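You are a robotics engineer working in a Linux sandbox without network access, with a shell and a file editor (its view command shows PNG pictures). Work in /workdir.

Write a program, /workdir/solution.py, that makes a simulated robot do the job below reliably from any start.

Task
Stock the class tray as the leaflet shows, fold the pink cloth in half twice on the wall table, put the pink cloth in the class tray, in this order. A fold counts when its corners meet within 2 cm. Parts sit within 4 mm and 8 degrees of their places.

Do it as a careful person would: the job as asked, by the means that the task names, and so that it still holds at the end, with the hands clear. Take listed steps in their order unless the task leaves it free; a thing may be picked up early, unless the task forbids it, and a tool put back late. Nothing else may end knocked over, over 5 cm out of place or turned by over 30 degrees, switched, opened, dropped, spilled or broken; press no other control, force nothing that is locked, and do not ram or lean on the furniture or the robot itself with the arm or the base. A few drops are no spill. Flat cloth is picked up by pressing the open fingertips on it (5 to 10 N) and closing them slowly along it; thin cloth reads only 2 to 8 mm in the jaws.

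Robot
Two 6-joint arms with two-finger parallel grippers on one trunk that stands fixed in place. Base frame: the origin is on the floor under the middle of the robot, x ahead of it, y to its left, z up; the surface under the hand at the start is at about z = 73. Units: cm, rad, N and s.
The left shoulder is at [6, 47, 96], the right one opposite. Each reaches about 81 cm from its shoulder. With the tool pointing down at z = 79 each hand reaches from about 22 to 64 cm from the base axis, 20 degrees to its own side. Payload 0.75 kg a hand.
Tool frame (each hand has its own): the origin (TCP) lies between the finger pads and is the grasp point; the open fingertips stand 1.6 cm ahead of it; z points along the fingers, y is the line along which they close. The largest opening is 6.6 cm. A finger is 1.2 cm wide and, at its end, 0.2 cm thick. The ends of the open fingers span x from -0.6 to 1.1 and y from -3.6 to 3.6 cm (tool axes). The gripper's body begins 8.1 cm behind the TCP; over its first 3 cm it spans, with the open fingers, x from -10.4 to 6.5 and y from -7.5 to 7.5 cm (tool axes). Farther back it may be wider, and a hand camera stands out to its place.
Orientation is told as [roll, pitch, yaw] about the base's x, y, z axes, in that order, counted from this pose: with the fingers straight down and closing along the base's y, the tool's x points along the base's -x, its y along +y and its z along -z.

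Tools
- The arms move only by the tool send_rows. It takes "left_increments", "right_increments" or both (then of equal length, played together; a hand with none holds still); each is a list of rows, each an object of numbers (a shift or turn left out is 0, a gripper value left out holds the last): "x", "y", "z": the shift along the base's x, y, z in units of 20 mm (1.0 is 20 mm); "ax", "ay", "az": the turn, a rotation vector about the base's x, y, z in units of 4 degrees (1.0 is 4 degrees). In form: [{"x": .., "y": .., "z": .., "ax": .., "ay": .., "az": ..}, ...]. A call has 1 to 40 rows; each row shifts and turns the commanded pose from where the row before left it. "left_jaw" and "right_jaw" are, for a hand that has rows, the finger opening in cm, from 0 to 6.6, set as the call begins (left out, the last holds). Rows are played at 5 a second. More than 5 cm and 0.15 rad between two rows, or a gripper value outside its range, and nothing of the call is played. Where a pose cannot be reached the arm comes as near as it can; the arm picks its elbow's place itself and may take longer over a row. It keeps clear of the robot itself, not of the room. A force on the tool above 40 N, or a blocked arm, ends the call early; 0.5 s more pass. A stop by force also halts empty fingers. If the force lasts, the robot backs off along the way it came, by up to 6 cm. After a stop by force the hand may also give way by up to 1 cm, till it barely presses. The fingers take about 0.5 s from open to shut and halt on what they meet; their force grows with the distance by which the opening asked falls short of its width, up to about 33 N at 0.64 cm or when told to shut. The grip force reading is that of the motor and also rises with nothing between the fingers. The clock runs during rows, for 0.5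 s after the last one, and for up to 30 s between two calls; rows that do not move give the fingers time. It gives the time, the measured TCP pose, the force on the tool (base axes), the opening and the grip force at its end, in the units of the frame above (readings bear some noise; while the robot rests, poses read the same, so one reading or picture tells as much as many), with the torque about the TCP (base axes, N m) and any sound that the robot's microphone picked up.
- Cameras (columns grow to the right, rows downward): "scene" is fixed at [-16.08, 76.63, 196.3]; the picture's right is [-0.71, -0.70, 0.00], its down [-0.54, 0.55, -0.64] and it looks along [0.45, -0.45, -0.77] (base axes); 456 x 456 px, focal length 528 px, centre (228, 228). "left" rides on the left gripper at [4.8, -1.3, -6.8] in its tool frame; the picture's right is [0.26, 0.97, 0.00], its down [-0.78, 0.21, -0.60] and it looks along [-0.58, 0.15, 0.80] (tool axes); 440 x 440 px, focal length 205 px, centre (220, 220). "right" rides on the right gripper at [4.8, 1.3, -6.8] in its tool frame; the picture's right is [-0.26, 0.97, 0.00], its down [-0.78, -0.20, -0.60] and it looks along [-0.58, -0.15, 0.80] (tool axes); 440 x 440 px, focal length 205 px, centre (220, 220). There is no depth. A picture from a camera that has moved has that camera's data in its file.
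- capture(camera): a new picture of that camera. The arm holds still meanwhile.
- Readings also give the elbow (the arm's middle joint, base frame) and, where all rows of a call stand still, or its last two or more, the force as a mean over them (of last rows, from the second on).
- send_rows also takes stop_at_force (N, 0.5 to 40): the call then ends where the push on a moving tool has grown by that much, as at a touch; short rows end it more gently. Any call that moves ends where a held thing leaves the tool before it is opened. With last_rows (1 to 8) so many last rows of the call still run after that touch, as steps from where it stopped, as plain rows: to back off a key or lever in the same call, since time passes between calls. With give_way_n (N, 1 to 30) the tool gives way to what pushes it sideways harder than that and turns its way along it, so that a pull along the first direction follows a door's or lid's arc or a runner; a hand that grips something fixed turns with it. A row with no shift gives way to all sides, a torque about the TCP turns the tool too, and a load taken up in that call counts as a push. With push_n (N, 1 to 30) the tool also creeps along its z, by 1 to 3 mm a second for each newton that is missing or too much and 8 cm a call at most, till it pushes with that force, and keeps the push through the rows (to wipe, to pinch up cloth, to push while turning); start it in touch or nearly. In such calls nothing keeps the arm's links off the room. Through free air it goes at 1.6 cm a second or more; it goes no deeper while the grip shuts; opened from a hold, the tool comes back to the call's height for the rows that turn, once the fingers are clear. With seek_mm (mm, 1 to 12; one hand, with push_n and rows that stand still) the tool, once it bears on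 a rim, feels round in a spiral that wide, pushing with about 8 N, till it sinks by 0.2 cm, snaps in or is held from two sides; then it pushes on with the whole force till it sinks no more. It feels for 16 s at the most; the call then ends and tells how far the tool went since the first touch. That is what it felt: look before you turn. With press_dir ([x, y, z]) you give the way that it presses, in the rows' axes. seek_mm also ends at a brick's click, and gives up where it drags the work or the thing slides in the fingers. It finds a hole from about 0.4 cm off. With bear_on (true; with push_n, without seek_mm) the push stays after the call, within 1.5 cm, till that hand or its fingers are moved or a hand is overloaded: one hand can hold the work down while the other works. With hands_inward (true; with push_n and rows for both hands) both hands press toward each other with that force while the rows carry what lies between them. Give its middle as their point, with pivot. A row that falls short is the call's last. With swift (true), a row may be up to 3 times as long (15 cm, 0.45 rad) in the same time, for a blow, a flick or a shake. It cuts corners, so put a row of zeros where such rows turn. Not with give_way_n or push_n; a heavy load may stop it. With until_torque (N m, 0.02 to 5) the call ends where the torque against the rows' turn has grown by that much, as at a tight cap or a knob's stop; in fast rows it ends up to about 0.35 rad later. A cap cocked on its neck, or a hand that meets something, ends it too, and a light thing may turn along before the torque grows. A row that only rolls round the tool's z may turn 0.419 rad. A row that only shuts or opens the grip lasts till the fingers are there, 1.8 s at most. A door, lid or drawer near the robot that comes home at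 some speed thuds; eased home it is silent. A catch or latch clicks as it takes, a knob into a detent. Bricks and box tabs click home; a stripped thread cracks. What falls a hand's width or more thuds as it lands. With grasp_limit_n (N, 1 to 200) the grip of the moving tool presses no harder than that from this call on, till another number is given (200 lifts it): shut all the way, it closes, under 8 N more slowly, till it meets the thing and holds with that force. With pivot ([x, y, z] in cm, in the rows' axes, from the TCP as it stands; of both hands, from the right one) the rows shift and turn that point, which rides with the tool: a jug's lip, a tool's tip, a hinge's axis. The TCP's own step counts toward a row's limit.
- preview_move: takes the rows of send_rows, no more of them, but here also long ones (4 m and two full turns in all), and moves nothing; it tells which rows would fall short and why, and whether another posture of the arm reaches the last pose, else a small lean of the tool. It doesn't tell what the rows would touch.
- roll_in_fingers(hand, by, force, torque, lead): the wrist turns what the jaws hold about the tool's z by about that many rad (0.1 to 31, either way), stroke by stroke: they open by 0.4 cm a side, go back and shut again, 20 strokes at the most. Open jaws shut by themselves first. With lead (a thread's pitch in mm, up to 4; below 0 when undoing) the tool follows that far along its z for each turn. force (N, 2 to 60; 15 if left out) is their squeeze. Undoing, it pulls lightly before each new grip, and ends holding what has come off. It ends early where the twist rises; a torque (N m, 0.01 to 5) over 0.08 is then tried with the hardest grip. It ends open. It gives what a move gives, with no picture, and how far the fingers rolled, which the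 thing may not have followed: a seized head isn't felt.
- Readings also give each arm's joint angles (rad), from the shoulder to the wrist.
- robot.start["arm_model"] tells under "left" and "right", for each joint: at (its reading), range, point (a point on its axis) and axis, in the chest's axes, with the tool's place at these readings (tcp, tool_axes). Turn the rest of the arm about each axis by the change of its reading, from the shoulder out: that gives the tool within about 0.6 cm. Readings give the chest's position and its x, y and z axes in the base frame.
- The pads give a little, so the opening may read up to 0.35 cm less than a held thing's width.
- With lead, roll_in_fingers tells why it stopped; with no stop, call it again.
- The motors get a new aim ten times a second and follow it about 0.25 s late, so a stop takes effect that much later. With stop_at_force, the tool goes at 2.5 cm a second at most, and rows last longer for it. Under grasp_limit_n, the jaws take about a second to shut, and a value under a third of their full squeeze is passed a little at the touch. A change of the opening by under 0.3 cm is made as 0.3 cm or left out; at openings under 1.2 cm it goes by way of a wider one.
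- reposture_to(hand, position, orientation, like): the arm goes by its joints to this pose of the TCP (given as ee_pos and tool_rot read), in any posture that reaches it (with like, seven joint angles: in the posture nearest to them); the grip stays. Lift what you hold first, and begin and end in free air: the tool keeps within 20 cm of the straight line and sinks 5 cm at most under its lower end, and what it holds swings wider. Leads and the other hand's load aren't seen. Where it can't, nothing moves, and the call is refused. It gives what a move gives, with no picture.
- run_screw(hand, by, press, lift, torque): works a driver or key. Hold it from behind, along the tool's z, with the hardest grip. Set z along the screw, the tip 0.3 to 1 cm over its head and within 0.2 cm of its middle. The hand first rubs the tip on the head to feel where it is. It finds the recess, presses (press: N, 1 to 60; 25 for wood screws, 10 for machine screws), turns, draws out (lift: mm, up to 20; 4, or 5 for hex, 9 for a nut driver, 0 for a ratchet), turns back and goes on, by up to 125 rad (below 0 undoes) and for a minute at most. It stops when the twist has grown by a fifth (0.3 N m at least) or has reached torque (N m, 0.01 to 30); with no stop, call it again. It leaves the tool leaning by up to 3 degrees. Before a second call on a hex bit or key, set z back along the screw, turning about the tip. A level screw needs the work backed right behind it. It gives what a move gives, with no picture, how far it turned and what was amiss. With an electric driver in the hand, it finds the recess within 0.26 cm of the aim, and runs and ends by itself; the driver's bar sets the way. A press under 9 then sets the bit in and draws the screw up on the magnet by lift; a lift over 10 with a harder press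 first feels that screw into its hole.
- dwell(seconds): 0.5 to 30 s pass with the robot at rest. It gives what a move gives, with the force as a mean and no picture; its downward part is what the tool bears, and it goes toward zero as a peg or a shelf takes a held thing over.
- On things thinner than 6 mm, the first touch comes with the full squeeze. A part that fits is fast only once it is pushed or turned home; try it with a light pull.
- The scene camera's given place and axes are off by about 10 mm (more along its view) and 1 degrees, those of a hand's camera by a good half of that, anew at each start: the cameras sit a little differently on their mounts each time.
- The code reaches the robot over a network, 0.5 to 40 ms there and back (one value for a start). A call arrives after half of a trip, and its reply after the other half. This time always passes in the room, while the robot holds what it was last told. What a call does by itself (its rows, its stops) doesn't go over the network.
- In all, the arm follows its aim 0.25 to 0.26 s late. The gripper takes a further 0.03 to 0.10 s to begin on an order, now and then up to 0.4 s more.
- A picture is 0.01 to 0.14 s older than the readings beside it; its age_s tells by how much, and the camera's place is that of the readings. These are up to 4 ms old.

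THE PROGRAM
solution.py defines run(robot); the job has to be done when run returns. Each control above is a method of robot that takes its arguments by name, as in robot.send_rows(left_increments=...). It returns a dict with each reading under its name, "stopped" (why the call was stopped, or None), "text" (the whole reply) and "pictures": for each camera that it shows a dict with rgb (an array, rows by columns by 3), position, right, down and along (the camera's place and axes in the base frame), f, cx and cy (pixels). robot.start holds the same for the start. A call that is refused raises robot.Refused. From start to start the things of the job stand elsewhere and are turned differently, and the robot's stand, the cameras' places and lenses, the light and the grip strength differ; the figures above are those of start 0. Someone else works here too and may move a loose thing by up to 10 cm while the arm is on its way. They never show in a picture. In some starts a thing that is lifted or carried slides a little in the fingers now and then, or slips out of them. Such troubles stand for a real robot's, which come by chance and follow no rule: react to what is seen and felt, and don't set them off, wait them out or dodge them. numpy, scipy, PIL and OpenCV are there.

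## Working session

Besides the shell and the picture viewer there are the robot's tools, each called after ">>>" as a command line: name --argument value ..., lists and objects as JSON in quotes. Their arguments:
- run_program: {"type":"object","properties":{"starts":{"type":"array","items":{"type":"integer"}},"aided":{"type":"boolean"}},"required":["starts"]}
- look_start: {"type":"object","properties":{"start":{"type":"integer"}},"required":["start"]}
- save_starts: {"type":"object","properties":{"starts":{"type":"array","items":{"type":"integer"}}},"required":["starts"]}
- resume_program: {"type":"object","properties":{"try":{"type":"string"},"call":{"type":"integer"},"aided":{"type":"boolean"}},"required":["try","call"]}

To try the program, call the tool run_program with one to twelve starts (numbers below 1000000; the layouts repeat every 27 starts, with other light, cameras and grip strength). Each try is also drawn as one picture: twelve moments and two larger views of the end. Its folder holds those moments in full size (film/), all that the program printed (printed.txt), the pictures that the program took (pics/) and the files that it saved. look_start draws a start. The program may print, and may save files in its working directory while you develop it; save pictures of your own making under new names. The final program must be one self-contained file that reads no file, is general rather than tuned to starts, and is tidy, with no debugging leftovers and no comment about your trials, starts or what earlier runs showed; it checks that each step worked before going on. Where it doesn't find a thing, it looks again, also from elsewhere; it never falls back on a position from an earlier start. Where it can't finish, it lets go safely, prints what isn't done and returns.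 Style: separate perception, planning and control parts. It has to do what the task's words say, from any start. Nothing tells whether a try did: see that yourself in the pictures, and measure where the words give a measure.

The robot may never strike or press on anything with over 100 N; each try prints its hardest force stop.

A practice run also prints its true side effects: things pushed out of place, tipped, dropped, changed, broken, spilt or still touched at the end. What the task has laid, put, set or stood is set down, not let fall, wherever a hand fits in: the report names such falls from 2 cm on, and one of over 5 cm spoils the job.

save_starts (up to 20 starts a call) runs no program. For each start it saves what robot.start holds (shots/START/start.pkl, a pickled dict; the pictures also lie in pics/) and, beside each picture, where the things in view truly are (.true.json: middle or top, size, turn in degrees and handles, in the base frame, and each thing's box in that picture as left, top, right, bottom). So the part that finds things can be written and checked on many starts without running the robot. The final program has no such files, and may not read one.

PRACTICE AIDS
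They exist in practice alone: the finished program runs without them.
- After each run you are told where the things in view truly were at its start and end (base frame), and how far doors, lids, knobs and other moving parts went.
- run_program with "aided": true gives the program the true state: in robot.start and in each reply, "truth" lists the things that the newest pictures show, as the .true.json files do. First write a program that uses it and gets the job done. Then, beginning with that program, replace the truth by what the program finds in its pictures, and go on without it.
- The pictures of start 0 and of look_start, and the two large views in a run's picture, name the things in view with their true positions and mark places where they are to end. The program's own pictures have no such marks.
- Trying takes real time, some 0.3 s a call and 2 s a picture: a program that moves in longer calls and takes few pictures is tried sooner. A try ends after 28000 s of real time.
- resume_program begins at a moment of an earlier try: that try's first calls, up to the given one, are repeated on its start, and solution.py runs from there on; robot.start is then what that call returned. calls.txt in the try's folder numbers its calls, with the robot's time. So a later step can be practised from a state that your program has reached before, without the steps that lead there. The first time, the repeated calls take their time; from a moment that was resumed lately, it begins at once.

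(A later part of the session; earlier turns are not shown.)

```bash
cd /workdir && for f in fold5 fold6 fold7 p13 p14; do echo "=== $f"; cat exp/$f.py | cut -c1-220 | tail -32; done
```

```text
=== fold5
    P=lambda v,z:at(tc+ex*u+ey*v+UP*z,T,low)
    R.move(P(ve-2,9),jaw=6.6);R.move(P(ve-2,2.5));R.move(P(ve-2,.7),step=1);raw(robot,'right');say('low',R.pose(low)-tc,R.force)
    R.move(P(10.4,.65),step=.6);raw(robot,'right');say('in',R.pose(low)-tc,R.force,tcloth(robot))
    R.move(P(10.4,2.9),step=.8);raw(robot,'right');R.move(P(ve+2.2,3),step=.6)
    tip=R.pose(low)
    for w in (4.5,2.5,1.2,0):
        R.move(at(tip,T,[0.29,-w/2,1.6]),jaw=w,step=1)
    ws=[R.jaws(0,1) for k in range(4)];say('shut',ws,R.reply['right_gripper_force'],robot.n)
    Q=lambda v,z,t:at(tc+ex*u+ey*v+UP*z,tilted(ty,radians(t)),TIP)
    R.move(Q(12.5,6,45),step=1.2);raw(robot,'right');R.move(Q(11,9,45),Q(11.5,13,40),step=1.2);raw(robot,'right');raw(robot,'left');c=own(robot);say('apex',R.width,tcloth(robot),robot.n)
    if abs(c[1,2]-c[2,2])>5: return
    a=(c[0]+c[3])/2;av=(a-tc)@ey;u=(a-tc)@ex+6.3
    for t in range(40,60,3):
        if R.kinematics.reaches(Q(av-1,2,t),1.0): break
    say('left end',av,u,'tilt',t)
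    R.move(Q(av-16,13,t),Q(av-12,11,t),Q(av-7,6,t),step=1.2)
    R.move(Q(av-4.5,2,t),step=1);raw(robot,'left');say('down',tcloth(robot),robot.n)
    tip=R.pose(TIP);T=R.pose.R
    for w in (1.5,3):R.move(at(tip,T,[0.29,-w/2,1.6]),jaw=w,step=1)
    R.move(R.pose.shifted(ey*3.5-UP*.3),step=1);R.move(R.pose.shifted(UP*8-ey*1));raw(robot,'left');c=own(robot);say('done',robot.n,tcloth(robot))
    m=c.mean(0);sv=(m-tc)@ey-15.9;u=(m-tc)@ex+6.3;T=tilted(ty,radians(35));say('spine',sv)
    if sv<16.3: return
    R.move(P(sv-1.2,7),jaw=6.6);R.move(P(sv-1.2,.15),step=1);raw(robot,'right');say('low',R.pose(low)-tc,R.force)
    R.move(P(sv+2.2,.1),step=.6);raw(robot,'right');say('in',R.pose(low)-tc,R.force,tcloth(robot))
    tip=R.pose(low)+UP*.5
    for w in (4.5,2.5,1.2,0):
        R.move(at(tip,T,[0.29,-w/2,1.6]),jaw=w,step=1)
    R.jaws(0,3);say('shut',R.width,R.reply['right_gripper_force'])
    R.move(Q(sv+1,5.5,45),step=1.2);u=cu;R.move(Q(4,6,45),Q(-6.5,5.5,45),step=1.5);raw(robot,'right');say('over',tcloth(robot))
    R.move(Q(-6,2,40),step=1);tip=R.pose(TIP);T=R.pose.R
    for w in (1.5,3):R.move(at(tip,T,[0.29,-w/2,1.6]),jaw=w,step=1)
    R.move(R.pose.shifted(-ey*3.5+UP*2.5),step=1);R.move(lookpose(R,tc[0]+cu-10,tc[1],92,0,15,-20),jaw=6.6);raw(robot,'right');scene(robot,'end');say('tray',tc,ty)
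=== fold6
        for a in arms:a.guess_aim();a.look()
        say('shut',[(a.pose.p-P.p,a.width) for a,P in zip(arms,poses)],tcloth(robot))
        if k<n-1:
            glide(arms,[P.shifted(UP*.8) for P in poses],1);both(arms,5,6.6)
            for a in arms:a.look()
            say('open',tcloth(robot))
    c=own(robot);d=(27.7-np.mean([norm(c[0]-c[3]),norm(c[1]-c[2])]))/2;say('depth',d,robot.n);hang=13.85-d+.3
    tt=tr_(robot,'class tray','centre');rim=tt['centre'][1]+11.5
    ex=heading(0);ey=np.cross(UP,ex);span=norm((L.pose(TIP)-R.pose(TIP))[:2])-.2
    mid=np.array([39+d,max(rim+4+16.6,0),73.1]);end=[mid+ey*span/2,mid-ey*span/2];way=-ex;heads=[-pi/2,pi/2];drag=3;length=hang
    glide(arms,[a.pose.shifted(UP*(73+length+3-a.pose(TIP)[2])) for a in arms])
    A=[holdpose(a,e-way*(length+drag)+UP*(length+3),h,way,0) for a,e,h in zip(arms,end,heads)]
    B=[holdpose(a,e+UP*1.0,h,way,radians(45)) for a,e,h in zip(arms,end,heads)]
    glide(arms,A);both(arms,4)
    paths=[]
    for e,Pa,Pb in zip(end,A,B):
        path=[]
        for s in np.linspace(0,1,25)[1:]:
            q=s*(length+drag);z=np.interp(q,[0,1.5,4.5,length+drag],[length+1.5,length-1.2,length-2.8,1.0])
            path.append(tippose(e-way*(length+drag-q)+UP*z,Pa.toward(Pb,s).R))
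        paths.append(path)
    move_together(arms,paths);L.jaws(2,3);L.move(L.pose.shifted(ey*4.5),step=1);L.move(L.pose.shifted(UP*10+ey*3))
    L.move(lookpose(L,34,mid[1]+22,92,0,10,40),jaw=6.6);raw(robot,'left');raw(robot,'right');say('laid',robot.n,tcloth(robot))
    R0=R.pose.R;x=mid[0];y=end[1][1]
    def Q(y,z,roll,yaw=0,tilt=45): return tippose(np.array([x,y,73+z]),rot_z(radians(yaw))@rot([0,radians(45-tilt),0])@R0@rot_z(-radians(roll)))
    target=max(rim+5.5+16,5);pull=max(0,mid[1]+16.65-target)
    R.move(Q(y+.5,5,20),Q(y-pull+2,7,35),step=1.2);raw(robot,'left');c=own(robot);av=(c[0,1]+c[3,1])/2;say('pulled',pull,tcloth(robot))
    m=av-16.65+.6;r=16.65-2.5-.6
    R.move(*[Q(m-r*cos(radians(t)),1+.85*r*sin(radians(t)),t,0,45+15*sin(radians(t))) for t in(50,70,90)],step=1.2);raw(robot,'left');raw(robot,'right');say('apex',tcloth(robot),R.pose.R[:,0])
    R.move(*[Q(m-r*cos(radians(t)),1+.85*r*sin(radians(t)),t,0,45+15*sin(radians(t))) for t in(110,130,150)],step=1.2);raw(robot,'left');say('150',tcloth(robot))
    R.move(Q(m+r,1.3,180),step=1.2);raw(robot,'left');say('down',tcloth(robot),R.pose(TIP))
    R.jaws(1.5,3);R.move(R.pose.shifted(ey*2-ex*5+UP*3),step=1);R.move(R.pose.shifted(UP*8-ey*5));raw(robot,'left');scene(robot,'done')
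=== fold7
    A=[hold(a,e-way*(length+drag)+UP*(length+3),h,way,0) for a,e,h in zip(arms,end,heads)]
    B=[hold(a,e+UP*1.3,h,way,radians(t)) for a,e,h,t in zip(arms,end,heads,(45,0))]
    glide(arms,A);both(arms,4)
    paths=[]
    for e,Pa,Pb in zip(end,A,B):
        path=[]
        for s in np.linspace(0,1,25)[1:]:
            q=s*(length+drag);z=np.interp(q,[0,1.5,4.5,length+drag],[length+1.5,length-1.2,length-2.8,1.3])
            path.append(tippose(e-way*(length+drag-q)+UP*z,Pa.toward(Pb,s).R))
        paths.append(path)
    move_together(arms,paths);L.jaws(2,3);L.move(L.pose.shifted(ey*4.5),step=1);L.move(L.pose.shifted(UP*10+ey*3))
    L.move(lookpose(L,30,mid[1]+22,95,-30,35,0),jaw=6.6);raw(robot,'left');say('laid',robot.n,tcloth(robot))
    turn(robot,L,R,end[1])
def turn(robot,L,R,tip):
    x,y=tip[:2];m=y+14.15
    def Q(dx,dy,z,yaw,lean=0): return tippose(np.array([x+dx,m+dy,73+z]),rot([radians(lean),0,0])@tool_axes(radians(yaw-90)))
    R.move(Q(2,-12,7,10,5),Q(4,-7,12,45,10),Q(4,-2,13,110,15),step=1.2);raw(robot,'left');say('110',tcloth(robot))
    R.move(Q(3.5,4,13,180,22),step=1.2);raw(robot,'left');raw(robot,'right');say('shown',robot.n,R.pose(TIP),tcloth(robot))
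    g=R.pose(TIP)+[0,.7,-3.4];dip=radians(20)
    RL=rot([dip,0,0])@np.c_[[0,0,1.],[-1,0,0],[0,-1,0]]
    G=tippose(g,RL)
    L.jump(G.shifted(-RL[:,2]*9));L.jaws(6,1);raw(robot,'left')
    L.move(G,step=1);say('at',robot.n,L.pose(TIP)-g,L.force,np.degrees(L.q),L.reply['text'][-300:] if L.pose.gap(G)[0]>.7 else '');raw(robot,'left')
    L.jaws(0,5);say('width',L.width,R.width,tcloth(robot))
    R.jaws(2,3);R.move(R.pose.shifted(-R.pose.R[:,2]*6),step=1.5);R.move(lookpose(R,x-6,m-8,97,0,15,-20),jaw=6.6);raw(robot,'right');c=own(robot);say('free',robot.n,tcloth(robot))
    a=(c[0]+c[3])/2
    P=lambda y,z,t,r=90:tippose(np.array([a[0]-6.7,y,73+z]),rot([radians(90-t),0,0])@rot([0,-radians(r),0])@RL)
    L.move(P(m+3,12,90,45),P(m+3,13,60),step=1.2);raw(robot,'right');c=own(robot);a=(c[0]+c[3])/2;say('up',np.degrees(L.q),tcloth(robot))
    L.move(P(a[1]-7,8,55),P(a[1]-2.2,1.7,45),step=1.2);raw(robot,'right');raw(robot,'left');say('down',tcloth(robot))
    tip=L.pose(TIP);T=L.pose.R
    for w in (1.2,2.4):L.move(at(tip,T,[0.29,w/2,1.6]),jaw=w,step=1)
    L.move(L.pose.shifted([0,3.5,0.3]),step=1);L.move(L.pose.shifted([0,3,8]));raw(robot,'right');scene(robot,'done')
=== p13
def run(robot):
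    robot=Rec(robot);robot.no=no=startno(robot);say(no)
    L,R,c=calibrate(robot)
    rim=tr_(robot,'class tray','centre')['centre'][1]+11.5
    psi=radians(-10);ex=heading(psi);ey=np.cross(UP,ex)
    g=np.array([41.5,max(-9,rim+8.5),73.1]);fold1(robot,L,R,c,g+ey*12.65-ex*3.9,psi)
    page(robot,L,R,*{0:(6.6,.7),1:(5,.5),4:(6.6,.3),7:(5,.5)}.get(no,(6.6,.7)))
def fine(a,P,step=1):
    a.guess_aim();a.move(P,step=step)
def page(robot,L,R,w,tab):
    c=own(robot);ey=unit((c[0]+c[3]-c[1]-c[2])*[1,1,0]);ex=np.cross(ey,UP);psi=bearing(ex)
    end=c[1:3].mean(0);end=end+ey*((c[1:3]-end)@ey).max()
    g=end-ex*6.2+ey*(w/2+tab);g[2]=73.2
    R.jump(lookpose(R,g[0]-6,g[1]-8,90,0,25,0));R.jaws(6.6,1)
    P=holdpose(L,g,psi,ex,0);L.jump(P.shifted(UP*8));say('lean',degrees(angle_between(P.R[:,2],-UP)))
    grab([L],[P],12,12,w)
    L.move(L.pose.shifted(UP*4),step=1);L.guess_aim();raw(robot,'right');say('4',L.width,tcloth(robot))
    side=0
    def Q(d,z,t,lean,local=TIP):
        T=rot(-ex*radians(t))@tool_axes(psi,radians(lean));return Pose(g+ey*d+ex*side+UP*(z-.2)-T@local,T)
    l0=degrees(angle_between(P.R[:,2],-UP))
    L.move(Q(2,6,10,l0*.8),Q(6,8.5,20,l0*.5),step=1);L.guess_aim();R.move(lookpose(R,g[0]-7,g[1]+6,88,-5,35,0));raw(robot,'right');say('up',L.width,tcloth(robot))
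    L.move(Q(11,9,35,l0*.3),Q(15,7.5,45,10),step=1);L.guess_aim();raw(robot,'right');c=own(robot);say('over',tcloth(robot));left=(c[0]+c[3])/2;reach=(left-g)@ey-w-tab;side=(left-g)@ex-6.2
    L.move(Q(reach-2,4.5,45,5),Q(reach,2,45,5),step=1);L.guess_aim();raw(robot,'right');say('down',L.pose(TIP),tcloth(robot))
    for o,t in ((1.5,40),(3.5,25),(6.6,0)):L.move(Q(reach+o/3,1.6 if t else 1.3,t,5,[.29,o/2,1.6]),jaw=o,step=1)
    fine(L,Q(reach+2.2,1.2,0,5,[.29,3.3,1.6]));raw(robot,'right');say('open',L.pose(TIP),tcloth(robot))
    L.move(Q(reach+8.5,1.2,0,5,[.29,3.3,1.6]),step=.6);raw(robot,'right');say('half',L.pose(TIP),tcloth(robot))
    L.move(Q(reach+16,1.4,0,5,[.29,3.3,1.6]),step=.6);L.move(L.pose.shifted(UP*8));R.move(lookpose(R,g[0]-2,g[1]+12,92,0,25,0));raw(robot,'right');scene(robot,'done')
=== p14
SRC='032'
def reachp(a,g,psi):
    for off in (0,5,10,15):
      for lean in range(0,50,3):
        P=tippose(g,tool_axes(psi-radians(off),radians(lean)))
        if a.kinematics.reaches(P,.8): say('off',off);return P
def go(robot):
    L,R=resumed(robot);no=int(os.getcwd().split('start')[-1])
    page(robot,L,R,*{0:(6.6,.7),1:(5,.5),4:(6.6,.3),7:(5,.5)}.get(no,(6.6,.7)))
def fine(a,P,step=1):
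    a.guess_aim();a.move(P,step=step)
def page(robot,L,R,w,tab):
    c=own(robot);ey=unit((c[0]+c[3]-c[1]-c[2])*[1,1,0]);ex=np.cross(ey,UP);psi=bearing(ex)
    end=c[1:3].mean(0);end=end+ey*((c[1:3]-end)@ey).max()
    g=end-ex*6.2+ey*(w/2+tab);g[2]=73.2
    R.jump(lookpose(R,g[0]-6,g[1]-22,92,0,25,0));R.jaws(6.6,1)
    P=reachp(L,g,psi);L.jump(P.shifted(UP*8));say('lean',degrees(angle_between(P.R[:,2],-UP)))
    grab([L],[P],12,12,w)
    L.move(L.pose.shifted(UP*4),step=1);L.guess_aim();raw(robot,'right');say('4',L.width,tcloth(robot))
    side=0
    def Q(d,z,t,lean,local=TIP):
        T=rot(-ex*radians(t))@tool_axes(psi,radians(lean));return Pose(g+ey*d+ex*side+UP*(z-.2)-T@local,T)
    l0=degrees(angle_between(P.R[:,2],-UP))
    L.move(Q(2,6,10,l0*.8),Q(6,8.5,20,l0*.5),step=1);L.guess_aim();R.move(lookpose(R,g[0]-7,g[1]-4,90,10,30,0));raw(robot,'right');say('up',L.width,tcloth(robot))
    L.move(Q(11,9,35,l0*.3),Q(15,7.5,45,10),step=1);L.guess_aim();raw(robot,'right');c=own(robot);say('over',tcloth(robot));left=(c[0]+c[3])/2;reach=(left-g)@ey-w-tab;side=(left-g)@ex-6.2
    L.move(Q(reach-2,4.5,45,5),Q(reach,2,45,5),step=1);L.guess_aim();raw(robot,'right');say('down',L.pose(TIP),tcloth(robot))
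    for o,t in ((1.5,40),(3.5,25),(6.6,0)):L.move(Q(reach+o/3,1.6 if t else 1.3,t,5,[.29,o/2,1.6]),jaw=o,step=1)
    fine(L,Q(reach+2.2,1.2,0,5,[.29,3.3,1.6]));raw(robot,'right');say('open',L.pose(TIP),tcloth(robot))
    L.move(Q(reach+8.5,1.2,0,5,[.29,3.3,1.6]),step=.6);raw(robot,'right');say('half',L.pose(TIP),tcloth(robot))
    L.move(Q(reach+16,1.4,0,5,[.29,3.3,1.6]),step=.6);L.move(L.pose.shifted(UP*8));R.move(lookpose(R,g[0]-2,g[1]+12,92,0,25,0));raw(robot,'right');scene(robot,'done')
```

```bash
cd /workdir && wc -l src/*.py && cat src/i_fold.py
```

```text
   218 src/a_head.py
   168 src/b_view.py
   137 src/c_cloth.py
   316 src/d_parts.py
   196 src/e_room.py
   246 src/h_plan.py
   151 src/i_fold.py
   229 src/m_arm.py
   168 src/p_job.py
   258 src/q_stock.py
   197 src/r_fold.py
  2284 total
# ======================================================================================
# Planning: the cloth
# ======================================================================================

AHEAD, LEFT = np.eye(3)[:2]
PINCH_INSET, PINCH_TUCK = 2.2, 3.0  # how far inside its edge the cloth is pinched, and how much goes into the jaws
CORNER_SWING, CORNER_INSET = radians(3.0), 2.0
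SCOOP_TILT = 55


def tip_pose(kinematics, point, axes, toward=None, tip=TIP):
    """The fingertips at a point, leaning as far as the arm needs: toward the given way, else away from the shoulder."""
    toward = heading(bearing(point - kinematics.shoulder)) if toward is None else toward
    for lean in np.radians(np.arange(70)):
        leaning = rot(np.cross(toward, UP) * lean) @ axes
        pose = Pose(point - leaning @ tip, leaning)
        if kinematics.wrist_range(pose) < 59.0 and kinematics.inverse(pose)[1] < 1.17:
            break
    return pose


def keyed(keys, count):
    """So many steps along straight lines through the keys, the first key left out."""
    shares = np.linspace(0, len(keys) - 1, count + 1)[1:]
    return np.array([np.interp(shares, np.arange(len(keys)), column) for column in np.transpose(keys)]).T


def plan_slide(kinematics, room):
    """For each hand, where to press on a far corner of the cloth and how far to slide it back."""
    slides = []
    for arm, near, far in zip(kinematics, room.cloth[[3, 0]], room.cloth[[2, 1]]):
        point = far + 5.5 * unit(room.cloth.mean(0) - far)
        shift = max(room.low[0] + 6.8 - near[0], 0.0) * AHEAD
        for lean in np.radians(np.arange(0, 45, 5)):
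            end = tip_pose(arm, point + shift, rot_y(-lean) @ tool_axes(bearing(point - arm.shoulder)))
            if clearance(end, 0.0, room.fixtures()) > 1.5:
                break
        slides.append((end.shifted(-shift), shift - 0.6 * arm.sign * LEFT))
    return slides


def plan_pinches(kinematics, corners):
    """Both hands on the line that halves the cloth, closing across it, their cameras to the left."""
    ends = (corners[2] + corners[3]) / 2, (corners[0] + corners[1]) / 2
    along = unit(ends[1] - ends[0])
    return [tip_pose(arm, end + PINCH_INSET * inward, tool_axes(bearing(along)), inward)
            for arm, end, inward in zip(kinematics, ends, (along, -along))]


def fold_line(room):
    """The middle of the first crease, near the robot and close to the tray, and how far the right hand must stay up."""
    width, tray = cloth_size(room.cloth)[1], room.tray
    x = max(room.low[0] + 5.0, 35.5)
    rim = max(tray.pose.p[1] + (x + depth - tray.pose.p[0]) * tray.pose.R[1, 0] / tray.pose.R[0, 0] for depth in (0, 11))
    rim += tray.WIDTH
    left_end = min(rim + 3.5 + width, 21.5)
    return np.array([x, left_end - width / 2, CLOTH_Z]), np.interp(left_end - width - rim, (0, 2), (2.2, 0.7))


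def plan_first_fold(kinematics, pinches, hang, end, rise):
    """Three pairs of paths: lift the cloth until it hangs double, carry it back, and lay it toward the robot."""
    tips = [pinch(TIP) for pinch in pinches]
    middle, half, sweep = np.mean(tips, 0), (tips[0] - tips[1]) / 2, 6 + (hang - 2.9) / 0.8
    turn = pi / 2 - bearing(half)
    lifted, top = middle + (hang + 3) * UP, end + sweep * AHEAD + (hang + 2) * UP

    def poses(centre, squared, laid):
        arm_left = rot_z(turn * squared) @ (half - 0.25 * unit(half))
        axes = [pinch.toward(Pose(pinch.p, tool_axes(-pi / 2)), squared).R for pinch in pinches]
        return (tip_pose(kinematics[0], centre + arm_left, rot(-LEFT * radians(35) * laid) @ axes[0], AHEAD),
                tip_pose(kinematics[1], centre - arm_left + (0.7 + (rise - 0.7) * laid) * UP, axes[1], AHEAD))

    shares = (1 - np.cos(np.linspace(0, pi, max(8, int(norm(top - lifted) / 1.2))))) / 2
    stages = ([poses(middle + z * UP, 0, 0) for z in np.linspace(6, hang + 3, 8)],
              [poses(lifted + s * (top - lifted), s, 0) for s in np.r_[shares, np.ones(5)]],
              [poses(end + (1 - s) * sweep * AHEAD + np.interp(s * sweep, [0, 6, sweep], [hang + 0.8, hang - 1.6, 1.3]) * UP, 1, s)
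               for s in np.linspace(0, 1, 25)])
    return [list(zip(*stage)) for stage in stages]


class SecondFold:
    """Paths for laying the strip's right end on its left end; places count from the strip's far left corner.

    The right hand swings the creased corner over until the open corners hang before the left hand;
    the left hand takes them, and both lay that end down.
    """

    def __init__(self, kinematics, corner, hang):
        self.kinematics, self.hang = kinematics, hang
        self.origin = np.r_[corner[:2], TABLE_Z]

    def left(self, point, lean, roll):
        axes = tool_axes(-pi / 2, radians(lean), pi - radians(roll))
        return tip_pose(self.kinematics[0], self.origin + point, axes)

    def right(self, point, turn, tilt, lean):
        axes = rot(AHEAD * radians(lean)) @ rot_y(-radians(tilt)) @ tool_axes(radians(turn))
        return tip_pose(self.kinematics[1], self.origin + point, axes)

    def watching(self):
        """The left hand's pose for seeing the hanging corners from the side."""
        return tip_pose(self.kinematics[0], self.origin + [-19.5, 2, 12.5], tool_axes(radians(-10), radians(15)))

    def swing(self, start):
        keys = [(*(start(TIP) - self.origin), -90, 0, 0), (-8, -30, 7, -90, 0, 0), (-4, -27, 12, -60, 0, 0),
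                (-2, -21, 16, 0, 0, 10), (-3, -14, 18, 50, 0, 20), (-7, -9, 19, 90, 0, 35)]
        return [self.right(key[:3], *key[3:]) for key in keyed(keys, 30)]

    def open_corner(self, holding):
        """Where the open corners hang from the right hand: nearly straight on along its fingers."""
        swing = atan2(holding.R[1, 2], -holding.R[2, 2]) + CORNER_SWING
        return holding(TIP) + [0.7, 0, 0] + (self.hang + 0.25) * np.array([0, sin(swing), -cos(swing)])

    def trace(self, holding):
        """Where the left fingertips enclose the hanging edge, and where they stop sliding down along it."""
        tip, corner = holding(TIP) - self.origin, self.open_corner(holding) - self.origin
        along = unit((corner - tip) * [0, 1, 1])
        inward = np.cross(along, AHEAD)
        return tip + 4.5 * along + 1.3 * inward - 0.5 * AHEAD, tip + (self.hang - 2.6) * along + 2.2 * inward

    def spread_and_lay(self, grip, holding):
        """Two pairs of paths: turn the held edge level, then lay it on the strip's left end."""
        edge = holding(TIP) - self.origin - grip
        span, high, shares = norm(edge) - 0.3, np.array([-2.0, -10, 13]), np.linspace(0, 1, 15)[1:]
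        keys = keyed([(*grip, 65, 0), (*((grip + high) / 2 + [1.5, 0, -1]), 60, 45), (*high, 55, 90)], 14)
        ways = unit(np.outer(np.cos(shares * pi / 2), unit(edge)) - np.outer(np.sin(shares * pi / 2), AHEAD))
        spread = ([self.left(key[:3], *key[3:]) for key in keys],
                  [self.right(key[:3] + span * way, 90, 20 * s, 35 - 7 * s) for key, way, s in zip(keys, ways, shares)])
        end = np.array([-CORNER_INSET - 0.5, -PINCH_INSET - 0.5, 1.7])
        points = keyed([high, (end[0], end[1] - 4, 9), (end[0], end[1] - 1, 4.5), end], 14)
        lay = ([self.left(point, 55 - 5 * s, 90) for point, s in zip(points, shares)],
               [self.right(point + [-span, 0, 0.7 * s], 90, 20, 28 - 3 * s) for point, s in zip(points, shares)])
        return spread, lay


def scooping_pose(kinematics, point, yaw, tilt, opening=0.0):
    """The right hand with its fingers slanting to the left, the lower fingertip at the point."""
    axes = rot(heading(yaw) * radians(tilt)) @ tool_axes(yaw)
    return tip_pose(kinematics, point, axes, tip=TIP - [0, opening / 2, 0])


def plan_stowing(kinematics, room, spine):
    """The path on which the right hand draws the packet by its spine over the tray's rim and lays it down."""
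    tray = room.tray
    yaw = wrap(2 * bearing(tray.pose.R[:, 0])) / 2
    middle, left = tray.pose([tray.COMPARTMENT, 0, 0]), heading(yaw + pi / 2)
    outside = min((spine - middle) @ left - 1, tray.WIDTH + 6)
    points = [spine + 5.5 * UP - left] + [middle + v * left + z * UP for v, z in ((outside, 6), (4, 6), (-5.5, 5.5), (-5.0, 1.7))]
    return [scooping_pose(kinematics, point, yaw, 45) for point in points]
```

```bash
cd /workdir && cat src/r_fold.py
```

```text
# ======================================================================================
# The job: the cloth
# ======================================================================================

class Folder:
    """Shifts the cloth, folds it twice and lays it in the tray."""

    def __init__(self, station):
        self.station, self.room = station, station.room
        self.left, self.right = self.arms = station.arms
        self.kinematics = [arm.kinematics for arm in self.arms]
        self.size = cloth_size(self.room.cloth)
        self.hang = self.size[0] / 2 - PINCH_TUCK

    def touch_down(self, poses, opening, force):
        """Bring both hands down on the cloth until they press on it."""
        for arm, pose in zip(self.arms, poses):
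            self.station.travel(arm, pose.shifted(-7 * arm.kinematics.sign * LEFT), jaw=opening)
        glide(self.arms, [pose.shifted(3 * UP) for pose in poses], 2.5)
        glide(self.arms, [pose.shifted(0.4 * UP) for pose in poses], 1.0)
        press({arm: [{}] * 4 for arm in self.arms}, force)

    def lift_off(self, height):
        glide(self.arms, [arm.pose.shifted(height * UP) for arm in self.arms], 1.0)

    def clear_front_strip(self):
        """Slide the open cloth back until a spool has room in front of it."""
        for _ in range(3):
            say('strip', *bare_spot(self.room), tcloth())  #D
            if bare_spot(self.room)[1] > 5.8:
                return
            poses, shifts = zip(*plan_slide(self.kinematics, self.room))
            self.touch_down(poses, 0.0, 4)
            say('  pressed', [(a.pose.p - p.p, a.force[2].item()) for a, p in zip(self.arms, poses)], shifts)  #D
            press({arm: [dict(zip("xyz", (shift / ROW_SHIFT / 8).tolist()))] * 8 + [{}] for arm, shift in zip(self.arms, shifts)}, 4)
            say('  slid', [(a.pose.p - p.p, a.force[2].item()) for a, p in zip(self.arms, poses)])  #D
            self.lift_off(4)
            self.station.look_for_cloth()

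    @staticmethod
    def holds_cloth(arm):
        return 0.05 < arm.width < 0.5

    def pinch(self):
        """Pinch up both ends of the line that halves the cloth; gives the hands' poses there."""
        for _ in range(4):
            self.station.look_for_cloth()
            poses = plan_pinches(self.kinematics, self.room.cloth)
            self.touch_down(poses, 6.6, 10)
            for _ in range(2):
                press({arm: levelling_rows(arm) for arm in self.arms}, 10)
            press({arm: [{}] * 12 for arm in self.arms}, 10, jaw=0.0, grasp_limit_n=7.5)
            play({arm: [{}] * 3 for arm in self.arms}, 0.0, grasp_limit_n=200)
            say('  grab', [(a.pose.p - p.p, a.width, round(degrees(acos(-p.R[2, 2])))) for a, p in zip(self.arms, poses)])  #D
            self.lift_off(3)
            glide(self.arms, [pose.shifted(5 * UP) for pose in poses], 1.0)
            say('  lifted', [a.width for a in self.arms])  #D
            if all(map(self.holds_cloth, self.arms)):
                return poses
            say('TROUBLE pinch')  #D
            glide(self.arms, [pose.shifted(1.0 * UP) for pose in poses], 1.0)
            play({arm: [{}] * 4 for arm in self.arms}, 6.6)
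            self.lift_off(6)
        raise Trouble("the cloth could not be pinched up")

    def lead(self, paths):
        done = move_together(self.arms, paths)
        say('  led', [(a.pose.p - p[-1].p, a.width) for a, p in zip(self.arms, paths)])  #D
        if not done or not all(map(self.holds_cloth, self.arms)):
            raise Trouble("the cloth slipped out of the fingers")

    @staticmethod
    def withdraw(arm, opening, shift):
        """Open the fingers and draw them out of the cloth."""
        arm.jaws(opening, 3)
        arm.move(arm.pose.shifted(shift), step=1.0)
        arm.move(arm.pose.shifted(8 * UP), step=2.0)

    def first_fold(self):
        """Halve the cloth from front to back; the right hand keeps its hold. Gives the far left corner."""
        pinches = self.pinch()
        end, rise = fold_line(self.room)
        for paths in plan_first_fold(self.kinematics, pinches, self.hang, end, rise):
            self.lead(paths)
        self.withdraw(self.left, 2.5, [-3.5, 0, 0.3])
        views, left_end = [], end + [4, self.size[1] / 2, 0]
        for aside in ((-6, 3, 20), (2, 1, 21), (-10, 6, 17)):
            point = left_end + aside
            self.station.go(self.left, tip_pose(self.left.kinematics, point, tool_axes(bearing(point - self.left.kinematics.shoulder))), jaw=6.6)
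            views.append(self.left.look())
            far, near = find_cloth(views)[2:]
            dbgcloth('strip', np.array([far, near]))  #D
            if len(views) > 1 and abs(norm(far - near) - self.size[0] / 2) < 1.5:
                return far
        raise Trouble("the first fold did not come out even")

    def take_open_corners(self, plan):
        """Grip the hanging corners with the left hand; gives the place of that grip."""
        view, expected = self.left.look(), plan.open_corner(self.right.pose)
        lying, hanging = find_cloth([view], plan.origin, 7.0)[2], find_hanging_corner(view, expected)
        dbgside(plan, lying, hanging, expected, self.right)  #D
        if norm(lying - plan.origin) < 4:
            plan.origin[:2] = lying[:2]
        start, grip = plan.trace(self.right.pose)
        self.left.move(plan.left(start + [-2, 12, 3.5], 50, 0), plan.left(start + [0, 6, 3.2], 62, 0), jaw=6.6)
        self.left.look(); dbghang('hang', plan, self.right, self.left)  #D
        self.left.move(plan.left(start, 62, 0), step=1.0)
        self.left.look(); dbghang('top', plan, self.right, self.left)  #D
        self.left.jaws(1.2, 4)
        self.left.look(); dbghang('narrow', plan, self.right, self.left)  #D
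        self.left.move(plan.left(grip, 62, 0), step=0.6)
        self.left.look(); dbghang('traced', plan, self.right, self.left)  #D
        self.left.jaws(0.0, 6)
        self.left.look(); dbghang('grip', plan, self.right, self.left)  #D
        if self.holds_cloth(self.left):
            return grip
        raise Trouble("the left hand could not take the cloth's corners")

    def second_fold(self, corner):
        plan = SecondFold(self.kinematics, corner, self.hang)
        self.station.go(self.left, plan.watching())
        if not self.right.move(*plan.swing(self.right.pose)) or not self.holds_cloth(self.right):
            raise Trouble("the cloth slipped out of the fingers")
        self.right.jaws(0.0, 4)
        grip = self.take_open_corners(plan)
        for paths in plan.spread_and_lay(grip, self.right.pose):
            self.lead(paths)
            self.left.look(); dbghang('led', plan, self.right, self.left)  #D
        self.withdraw(self.right, 2.5, [-3.5, 0, 1.0])
        self.station.go(self.right, self.right.pose.shifted(-12 * LEFT))
        self.left.look(); dbghang('right off', plan, self.right, self.left)  #D
        self.withdraw(self.left, 1.5, [0, 3.5, 0.8])
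        self.left.look(); dbghang('done', plan, self.right, self.left)  #D
        return corner - np.r_[self.size / 4, 0]

    def find_packet(self, near):
        """The corners of the twice folded cloth, which should lie near this point."""
        views = []
        for pose in looks_round(self.right.kinematics, self.room, near):
            self.station.travel(self.right, pose, jaw=6.6)
            views.append(self.right.look())
            corners = find_cloth(views)
            dbgcloth('packet', corners)  #D
            if len(views) > 1 and not np.isnan(corners).any():
                return corners
        raise Trouble("the folded cloth is nowhere to be seen")

    def fold(self):
        """Gives the corners of the packet."""
        corners = self.find_packet(self.second_fold(self.first_fold()))
        say('packet size', cloth_size(corners) - self.size / 2)  #D
        if abs(cloth_size(corners) - self.size / 2).max() > 2.5:
            raise Trouble("the second fold did not come out even")
        return corners

    def close_on_spine(self, point, yaw, tilt, openings):
        """Work the upper finger while the lower one stays where it is."""
        for opening in openings:
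            self.right.move(scooping_pose(self.right.kinematics, point, yaw, tilt, opening), step=1.0, jaw=opening)

    def scoop(self, corners):
        """Slip a finger under the packet's spine and grip it; gives the place of the grip."""
        arm, yaw = self.right, bearing(corners[1] - corners[0])
        spine, inward = (corners[0] + corners[1]) / 2, heading(yaw + pi / 2)
        before, under = (scooping_pose(arm.kinematics, spine + v * inward, yaw, SCOOP_TILT, 6.6) for v in (-1.5, 2.2))
        self.station.travel(arm, before, jaw=6.6)
        arm.move(before.shifted(2.5 * UP), step=2.0)
        arm.move(before, step=1.0)
        say('  low', arm.pose.p - before.p, arm.force)  #D
        arm.move(under, step=0.6)
        say('  under', arm.pose.p - under.p, arm.force); arm.look(); dbgcloth('under', corners)  #D
        grip = spine + 2.2 * inward + 0.5 * UP
        for opening, rise in ((4.5, 0.35), (2.5, 0.85), (1.2, 1.2), (0.0, 1.2)):
            self.close_on_spine(grip + rise * UP, yaw, SCOOP_TILT, [opening])
        arm.jaws(0.0, 3)
        say('  spine', arm.width); arm.look(); dbgcloth('shut', corners)  #D
        return grip

    def stow(self, corners):
        arm, tray = self.right, self.room.tray
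        for _ in range(3):
            grip = self.scoop(corners)
            if arm.width > 0.05:
                break
            self.withdraw(arm, 3.0, [0, -3.5, 0.5])
            corners = self.find_packet(grip + 6 * LEFT)
        path = plan_stowing(arm.kinematics, self.room, grip)
        if not arm.move(*path, step=1.2) or arm.width < 0.05:
            raise Trouble("the cloth slipped out of the fingers")
        arm.look(); dbgcloth('in tray', corners)  #D
        yaw = wrap(2 * bearing(tray.pose.R[:, 0])) / 2
        self.close_on_spine(path[-1](TIP), yaw, 45, (1.5, 3.0))
        arm.move(arm.pose.shifted(2.5 * UP - 3.5 * heading(yaw + pi / 2)), step=1.0)
        corners = self.find_packet(tray.pose([tray.COMPARTMENT, 0, 0]))
        say('stowed', tray.pose.local(corners)[:, :2].ravel())  #D
```

```bash
cd /workdir && cat src/m_arm.py
```

```text
# ======================================================================================
# Control
# ======================================================================================

TOOL_DOWN = np.diag([-1.0, 1.0, -1.0])
ROW_SHIFT, ROW_TURN = 2.0, radians(4.0)
WAIST, SHOULDER, ELBOW, WRIST = 0, 1, 2, 4


class Lag:
    """How far each soft joint trails its command, learnt while the arm works."""

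    FRICTION = np.radians([0.15, 0.6, 0.3, 0.25, 0.3, 0.3])
    PER_TORQUE = np.radians([0.0, 0.06, 0.04, 0.0, 0.0, 0.0])
    SAG = np.radians([0.0, -0.13, -0.12, 0.0, 0.0, 0.0])

    def __init__(self, kinematics):
        self.kinematics = kinematics
        prior = np.stack([np.zeros(6), self.SAG, self.FRICTION, self.PER_TORQUE], 1)
        self.normal = np.tile(np.diag([0.1, 10.0, 0.5, 30.0]), (6, 1, 1))
        self.moment = np.einsum("jab,jb->ja", self.normal, prior)
        self.weights = prior
        self.recent = np.zeros((2, 6))

    def features(self, q, way):
        load = np.r_[0, self.kinematics.weight_torques(q), 0, 0, 0]
        return np.stack([np.ones(6), load, way, way * abs(load)], 1)

    def expected(self, q, way):
        return (self.features(q, way) * self.weights).sum(1) + (self.recent * [1 - way, 1 + way]).sum(0) / 2

    def learn(self, q, way, lag, moved):
        x = self.features(q, way) * moved[:, None]
        self.normal += x[:, :, None] * x[:, None, :]
        self.moment += x * lag[:, None]
        self.weights = np.linalg.solve(self.normal, self.moment[..., None])[..., 0]
        self.recent *= ~moved
        self.correct(way * moved, lag - self.expected(q, way))

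    def correct(self, way, miss):
        """Allow for what the joints have just fallen short by, until they next turn far."""
        self.recent += 0.55 * np.clip(miss, -0.01, 0.01) * [way < 0, way > 0]


class Arm:
    """Moves one hand to true poses, allowing for joint friction and joint offsets."""

    def __init__(self, robot, side):
        self.robot, self.side = robot, side
        self.kinematics = Kinematics(side)
        self.camera = HandCamera(self.kinematics)
        self.lag = Lag(self.kinematics)
        self.offsets = np.zeros(6)
        self.way, self.turned_at = np.zeros(6), np.zeros(6)
        self.take(robot.start)
        self.aim = self.q.copy()
        self.aim_known = False
        self.load = self.other = None

    def take(self, reply):
        turn = Rotation.from_euler("xyz", reply[self.side + "_tool_rot"]).as_matrix()
        self.read = Pose(reply[self.side + "_ee_pos"], turn @ TOOL_DOWN)
        self.q = self.kinematics.inverse(self.read, np.delete(reply[self.side + "_joint angles"], 2))
        self.width = reply[self.side + "_width"]
        self.force = np.array(reply[self.side + "_contact_force"])
        self.reply = reply

    @property
    def pose(self):
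        return self.kinematics.forward(self.q + self.offsets)

    def angles(self, pose, near=None):
        """The joint readings at which the tool truly has this pose."""
        return self.kinematics.inverse(pose, (self.q if near is None else near) + self.offsets) - self.offsets

    def jump(self, pose):
        """Go to a pose through free air by the joints; the command is exactly known afterwards."""
        q = self.kinematics.inverse(pose) - self.offsets
        self.way = np.sign(q - self.q)
        aim = q + self.lag.expected(q, self.way)
        goal = self.kinematics.forward(aim)
        orientation = Rotation.from_matrix(goal.R @ TOOL_DOWN).as_euler("xyz")
        self.take(self.robot.reposture_to(hand=self.side, position=goal.p.tolist(), orientation=orientation.tolist(),
                                          like=np.insert(aim, 2, 0.0).tolist()))
        self.aim, self.aim_known = aim, True

    def renew_aim(self):
        """In free air, set a command that was only reckoned."""
        if not self.aim_known and self.q[WRIST] > 0.2:
            with suppress(self.robot.Refused):
                self.jump(self.pose)

    def trace(self, poses, step):
        """Joint angles along straight lines through the poses, easing out at the end."""
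        here, q, angles = self.pose, self.q, []
        for pose in poses:
            shift, turn = here.gap(pose)
            count = max(1, ceil(shift / step), ceil(turn / (0.035 * step)))
            for share in np.arange(1, count + 1) / count:
                q = self.angles(here.toward(pose, share), q)
                angles.append(q)
            here = pose
        before = angles[-2] if len(angles) > 1 else self.q
        if abs(q - before).max() > 0.02:
            angles.insert(-1, 0.25 * before + 0.75 * q)
        return angles

    def aims(self, angles, least=radians(0.1)):
        """Commands that lead each joint by its friction in the way that it turns."""
        aims, last, self.turned_at = [], self.q, self.q
        for q in angles:
            turning = abs(q - last) > least
            way = np.where(turning, np.sign(q - last), self.way)
            self.turned_at = np.where(way != self.way, last, self.turned_at)
            self.way, last = way, np.where(turning, q, last)
            aims.append(q + self.lag.expected(q, self.way))
        return aims

    def rows(self, aims):
        rows, here = [], self.kinematics.forward(self.aim)
        for aim in aims:
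            pose = self.kinematics.forward(aim)
            shift, turn = here.gap(pose)
            count = max(1, ceil(shift / 4.8), ceil(turn / 0.145))
            values = np.r_[(pose.p - here.p) / ROW_SHIFT, rot_vector(pose.R @ here.R.T) / ROW_TURN] / count
            rows += [dict(zip(("x", "y", "z", "ax", "ay", "az"), values.tolist()))] * count
            here = pose
        self.aim = aims[-1]
        return rows

    def guess_aim(self, friction=1.0):
        """Reckon the command from the readings after a call has changed it by itself."""
        self.aim = self.q + friction * self.lag.expected(self.q, self.way)
        self.aim_known = False

    def review(self):
        """Learn from the joints that have just slid: their lag if the command is known, else the command."""
        slid = (self.q - self.turned_at) * self.way
        if abs(self.aim - self.q - self.lag.expected(self.q, self.way)).max() > radians(3.0):
            say('  LOST AIM', self.side, np.degrees(self.aim - self.q), self.q)  #D
            self.guess_aim()
        elif self.aim_known:
            self.lag.learn(self.q, self.way, self.aim - self.q, slid > radians(1.0))
        else:
            self.aim = np.where(slid > radians(0.6), self.q + self.lag.expected(self.q, self.way), self.aim)

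    def move(self, *poses, step=3.0, **options):
        return follow({self: self.trace(poses, step)}, **options)

    def turns_to(self, point, target, joints):
        return self.kinematics.nudge(self.q + self.offsets, point, target, joints)

    def turn(self, *turns, free=True):
        """Turn some joints a little from where they are; the others rest in the middle of their friction."""
        angles, self.way = [self.q + turn for turn in turns], np.zeros(6)
        if play({self: self.rows(self.aims(angles, radians(0.025)))}) and free:
            self.lag.correct(self.way, angles[-1] - self.q)

    def nudge(self, point, target):
        """Correct the place of a point of the tool without the shoulder, which sticks the most."""
        self.turn(self.turns_to(point, target, [WAIST, ELBOW, WRIST]))

    def jaws(self, width, rows=2, **options):
        """Work the fingers while no joint leans on its friction, so that the hand keeps still."""
        self.way = np.zeros(6)
        play({self: self.rows([self.q + self.lag.expected(self.q, self.way)] * rows)}, width, **options)

    def picture(self):
        return self.robot.capture(camera=self.side)["pictures"][self.side]

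    def look(self):
        return self.camera.view(self.picture(), self.q, self.offsets, self.width)


def play(rows, jaw=None, **options):
    """Send each arm its rows; false if the robot stopped, which sets both arms' commands to where they are."""
    first_arm, count = next(iter(rows)), max(map(len, rows.values()))
    for first in range(0, count, 40):
        call = {arm.side + "_increments": (own + [{}] * (count - len(own)))[first:first + 40] for arm, own in rows.items()}
        call.update({arm.side + "_jaw": float(jaw) for arm in rows if jaw is not None})
        reply = first_arm.robot.send_rows(**call, **options)
        for arm in (first_arm, first_arm.other):
            arm.take(reply)
            if reply["stopped"]:
                arm.guess_aim(0.0)
        if reply["stopped"]:
            return False
    return True


def follow(angles, **options):
    """Lead each arm through its list of joint angles."""
    done = play({arm: arm.rows(arm.aims(own)) for arm, own in angles.items()}, **options)
    for arm in angles if done else ():
        arm.review()
    return done


def move_together(arms, paths, **options):
    """Move both hands along paths with equally many close poses."""
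    angles = {arm: [arm.q] for arm in arms}
    for arm, path in zip(arms, paths):
        for pose in path:
            angles[arm].append(arm.angles(pose, angles[arm][-1]))
    return follow({arm: own[1:] for arm, own in angles.items()}, **options)


def glide(arms, goals, step=1.5, **options):
    """Move both hands straight to their goals."""
    gaps = np.array([arm.pose.gap(goal) for arm, goal in zip(arms, goals)])
    count = max(2, ceil((gaps / (step, 0.08)).max()))
    shares = np.arange(1, count + 1) / count
    return move_together(arms, [[arm.pose.toward(goal, share) for share in shares] for arm, goal in zip(arms, goals)], **options)


def press(rows, force, **options):
    """Play rows while the fingertips press down on the table."""
    play(rows, push_n=force, press_dir=[0, 0, -1], **options)
    for arm in rows:
        arm.guess_aim(0.0)


def levelling_rows(arm):
    """Rows that bring two open fingertips to the same height."""
    closing = arm.pose.R[:, 1]
    turn = unit(np.cross(UP, closing)) * np.clip(2 * closing[2] + 0.007 * np.sign(closing[0]), -0.03, 0.03) / ROW_TURN
    return [{"ax": turn[0], "ay": turn[1]}, {}, {}]
```

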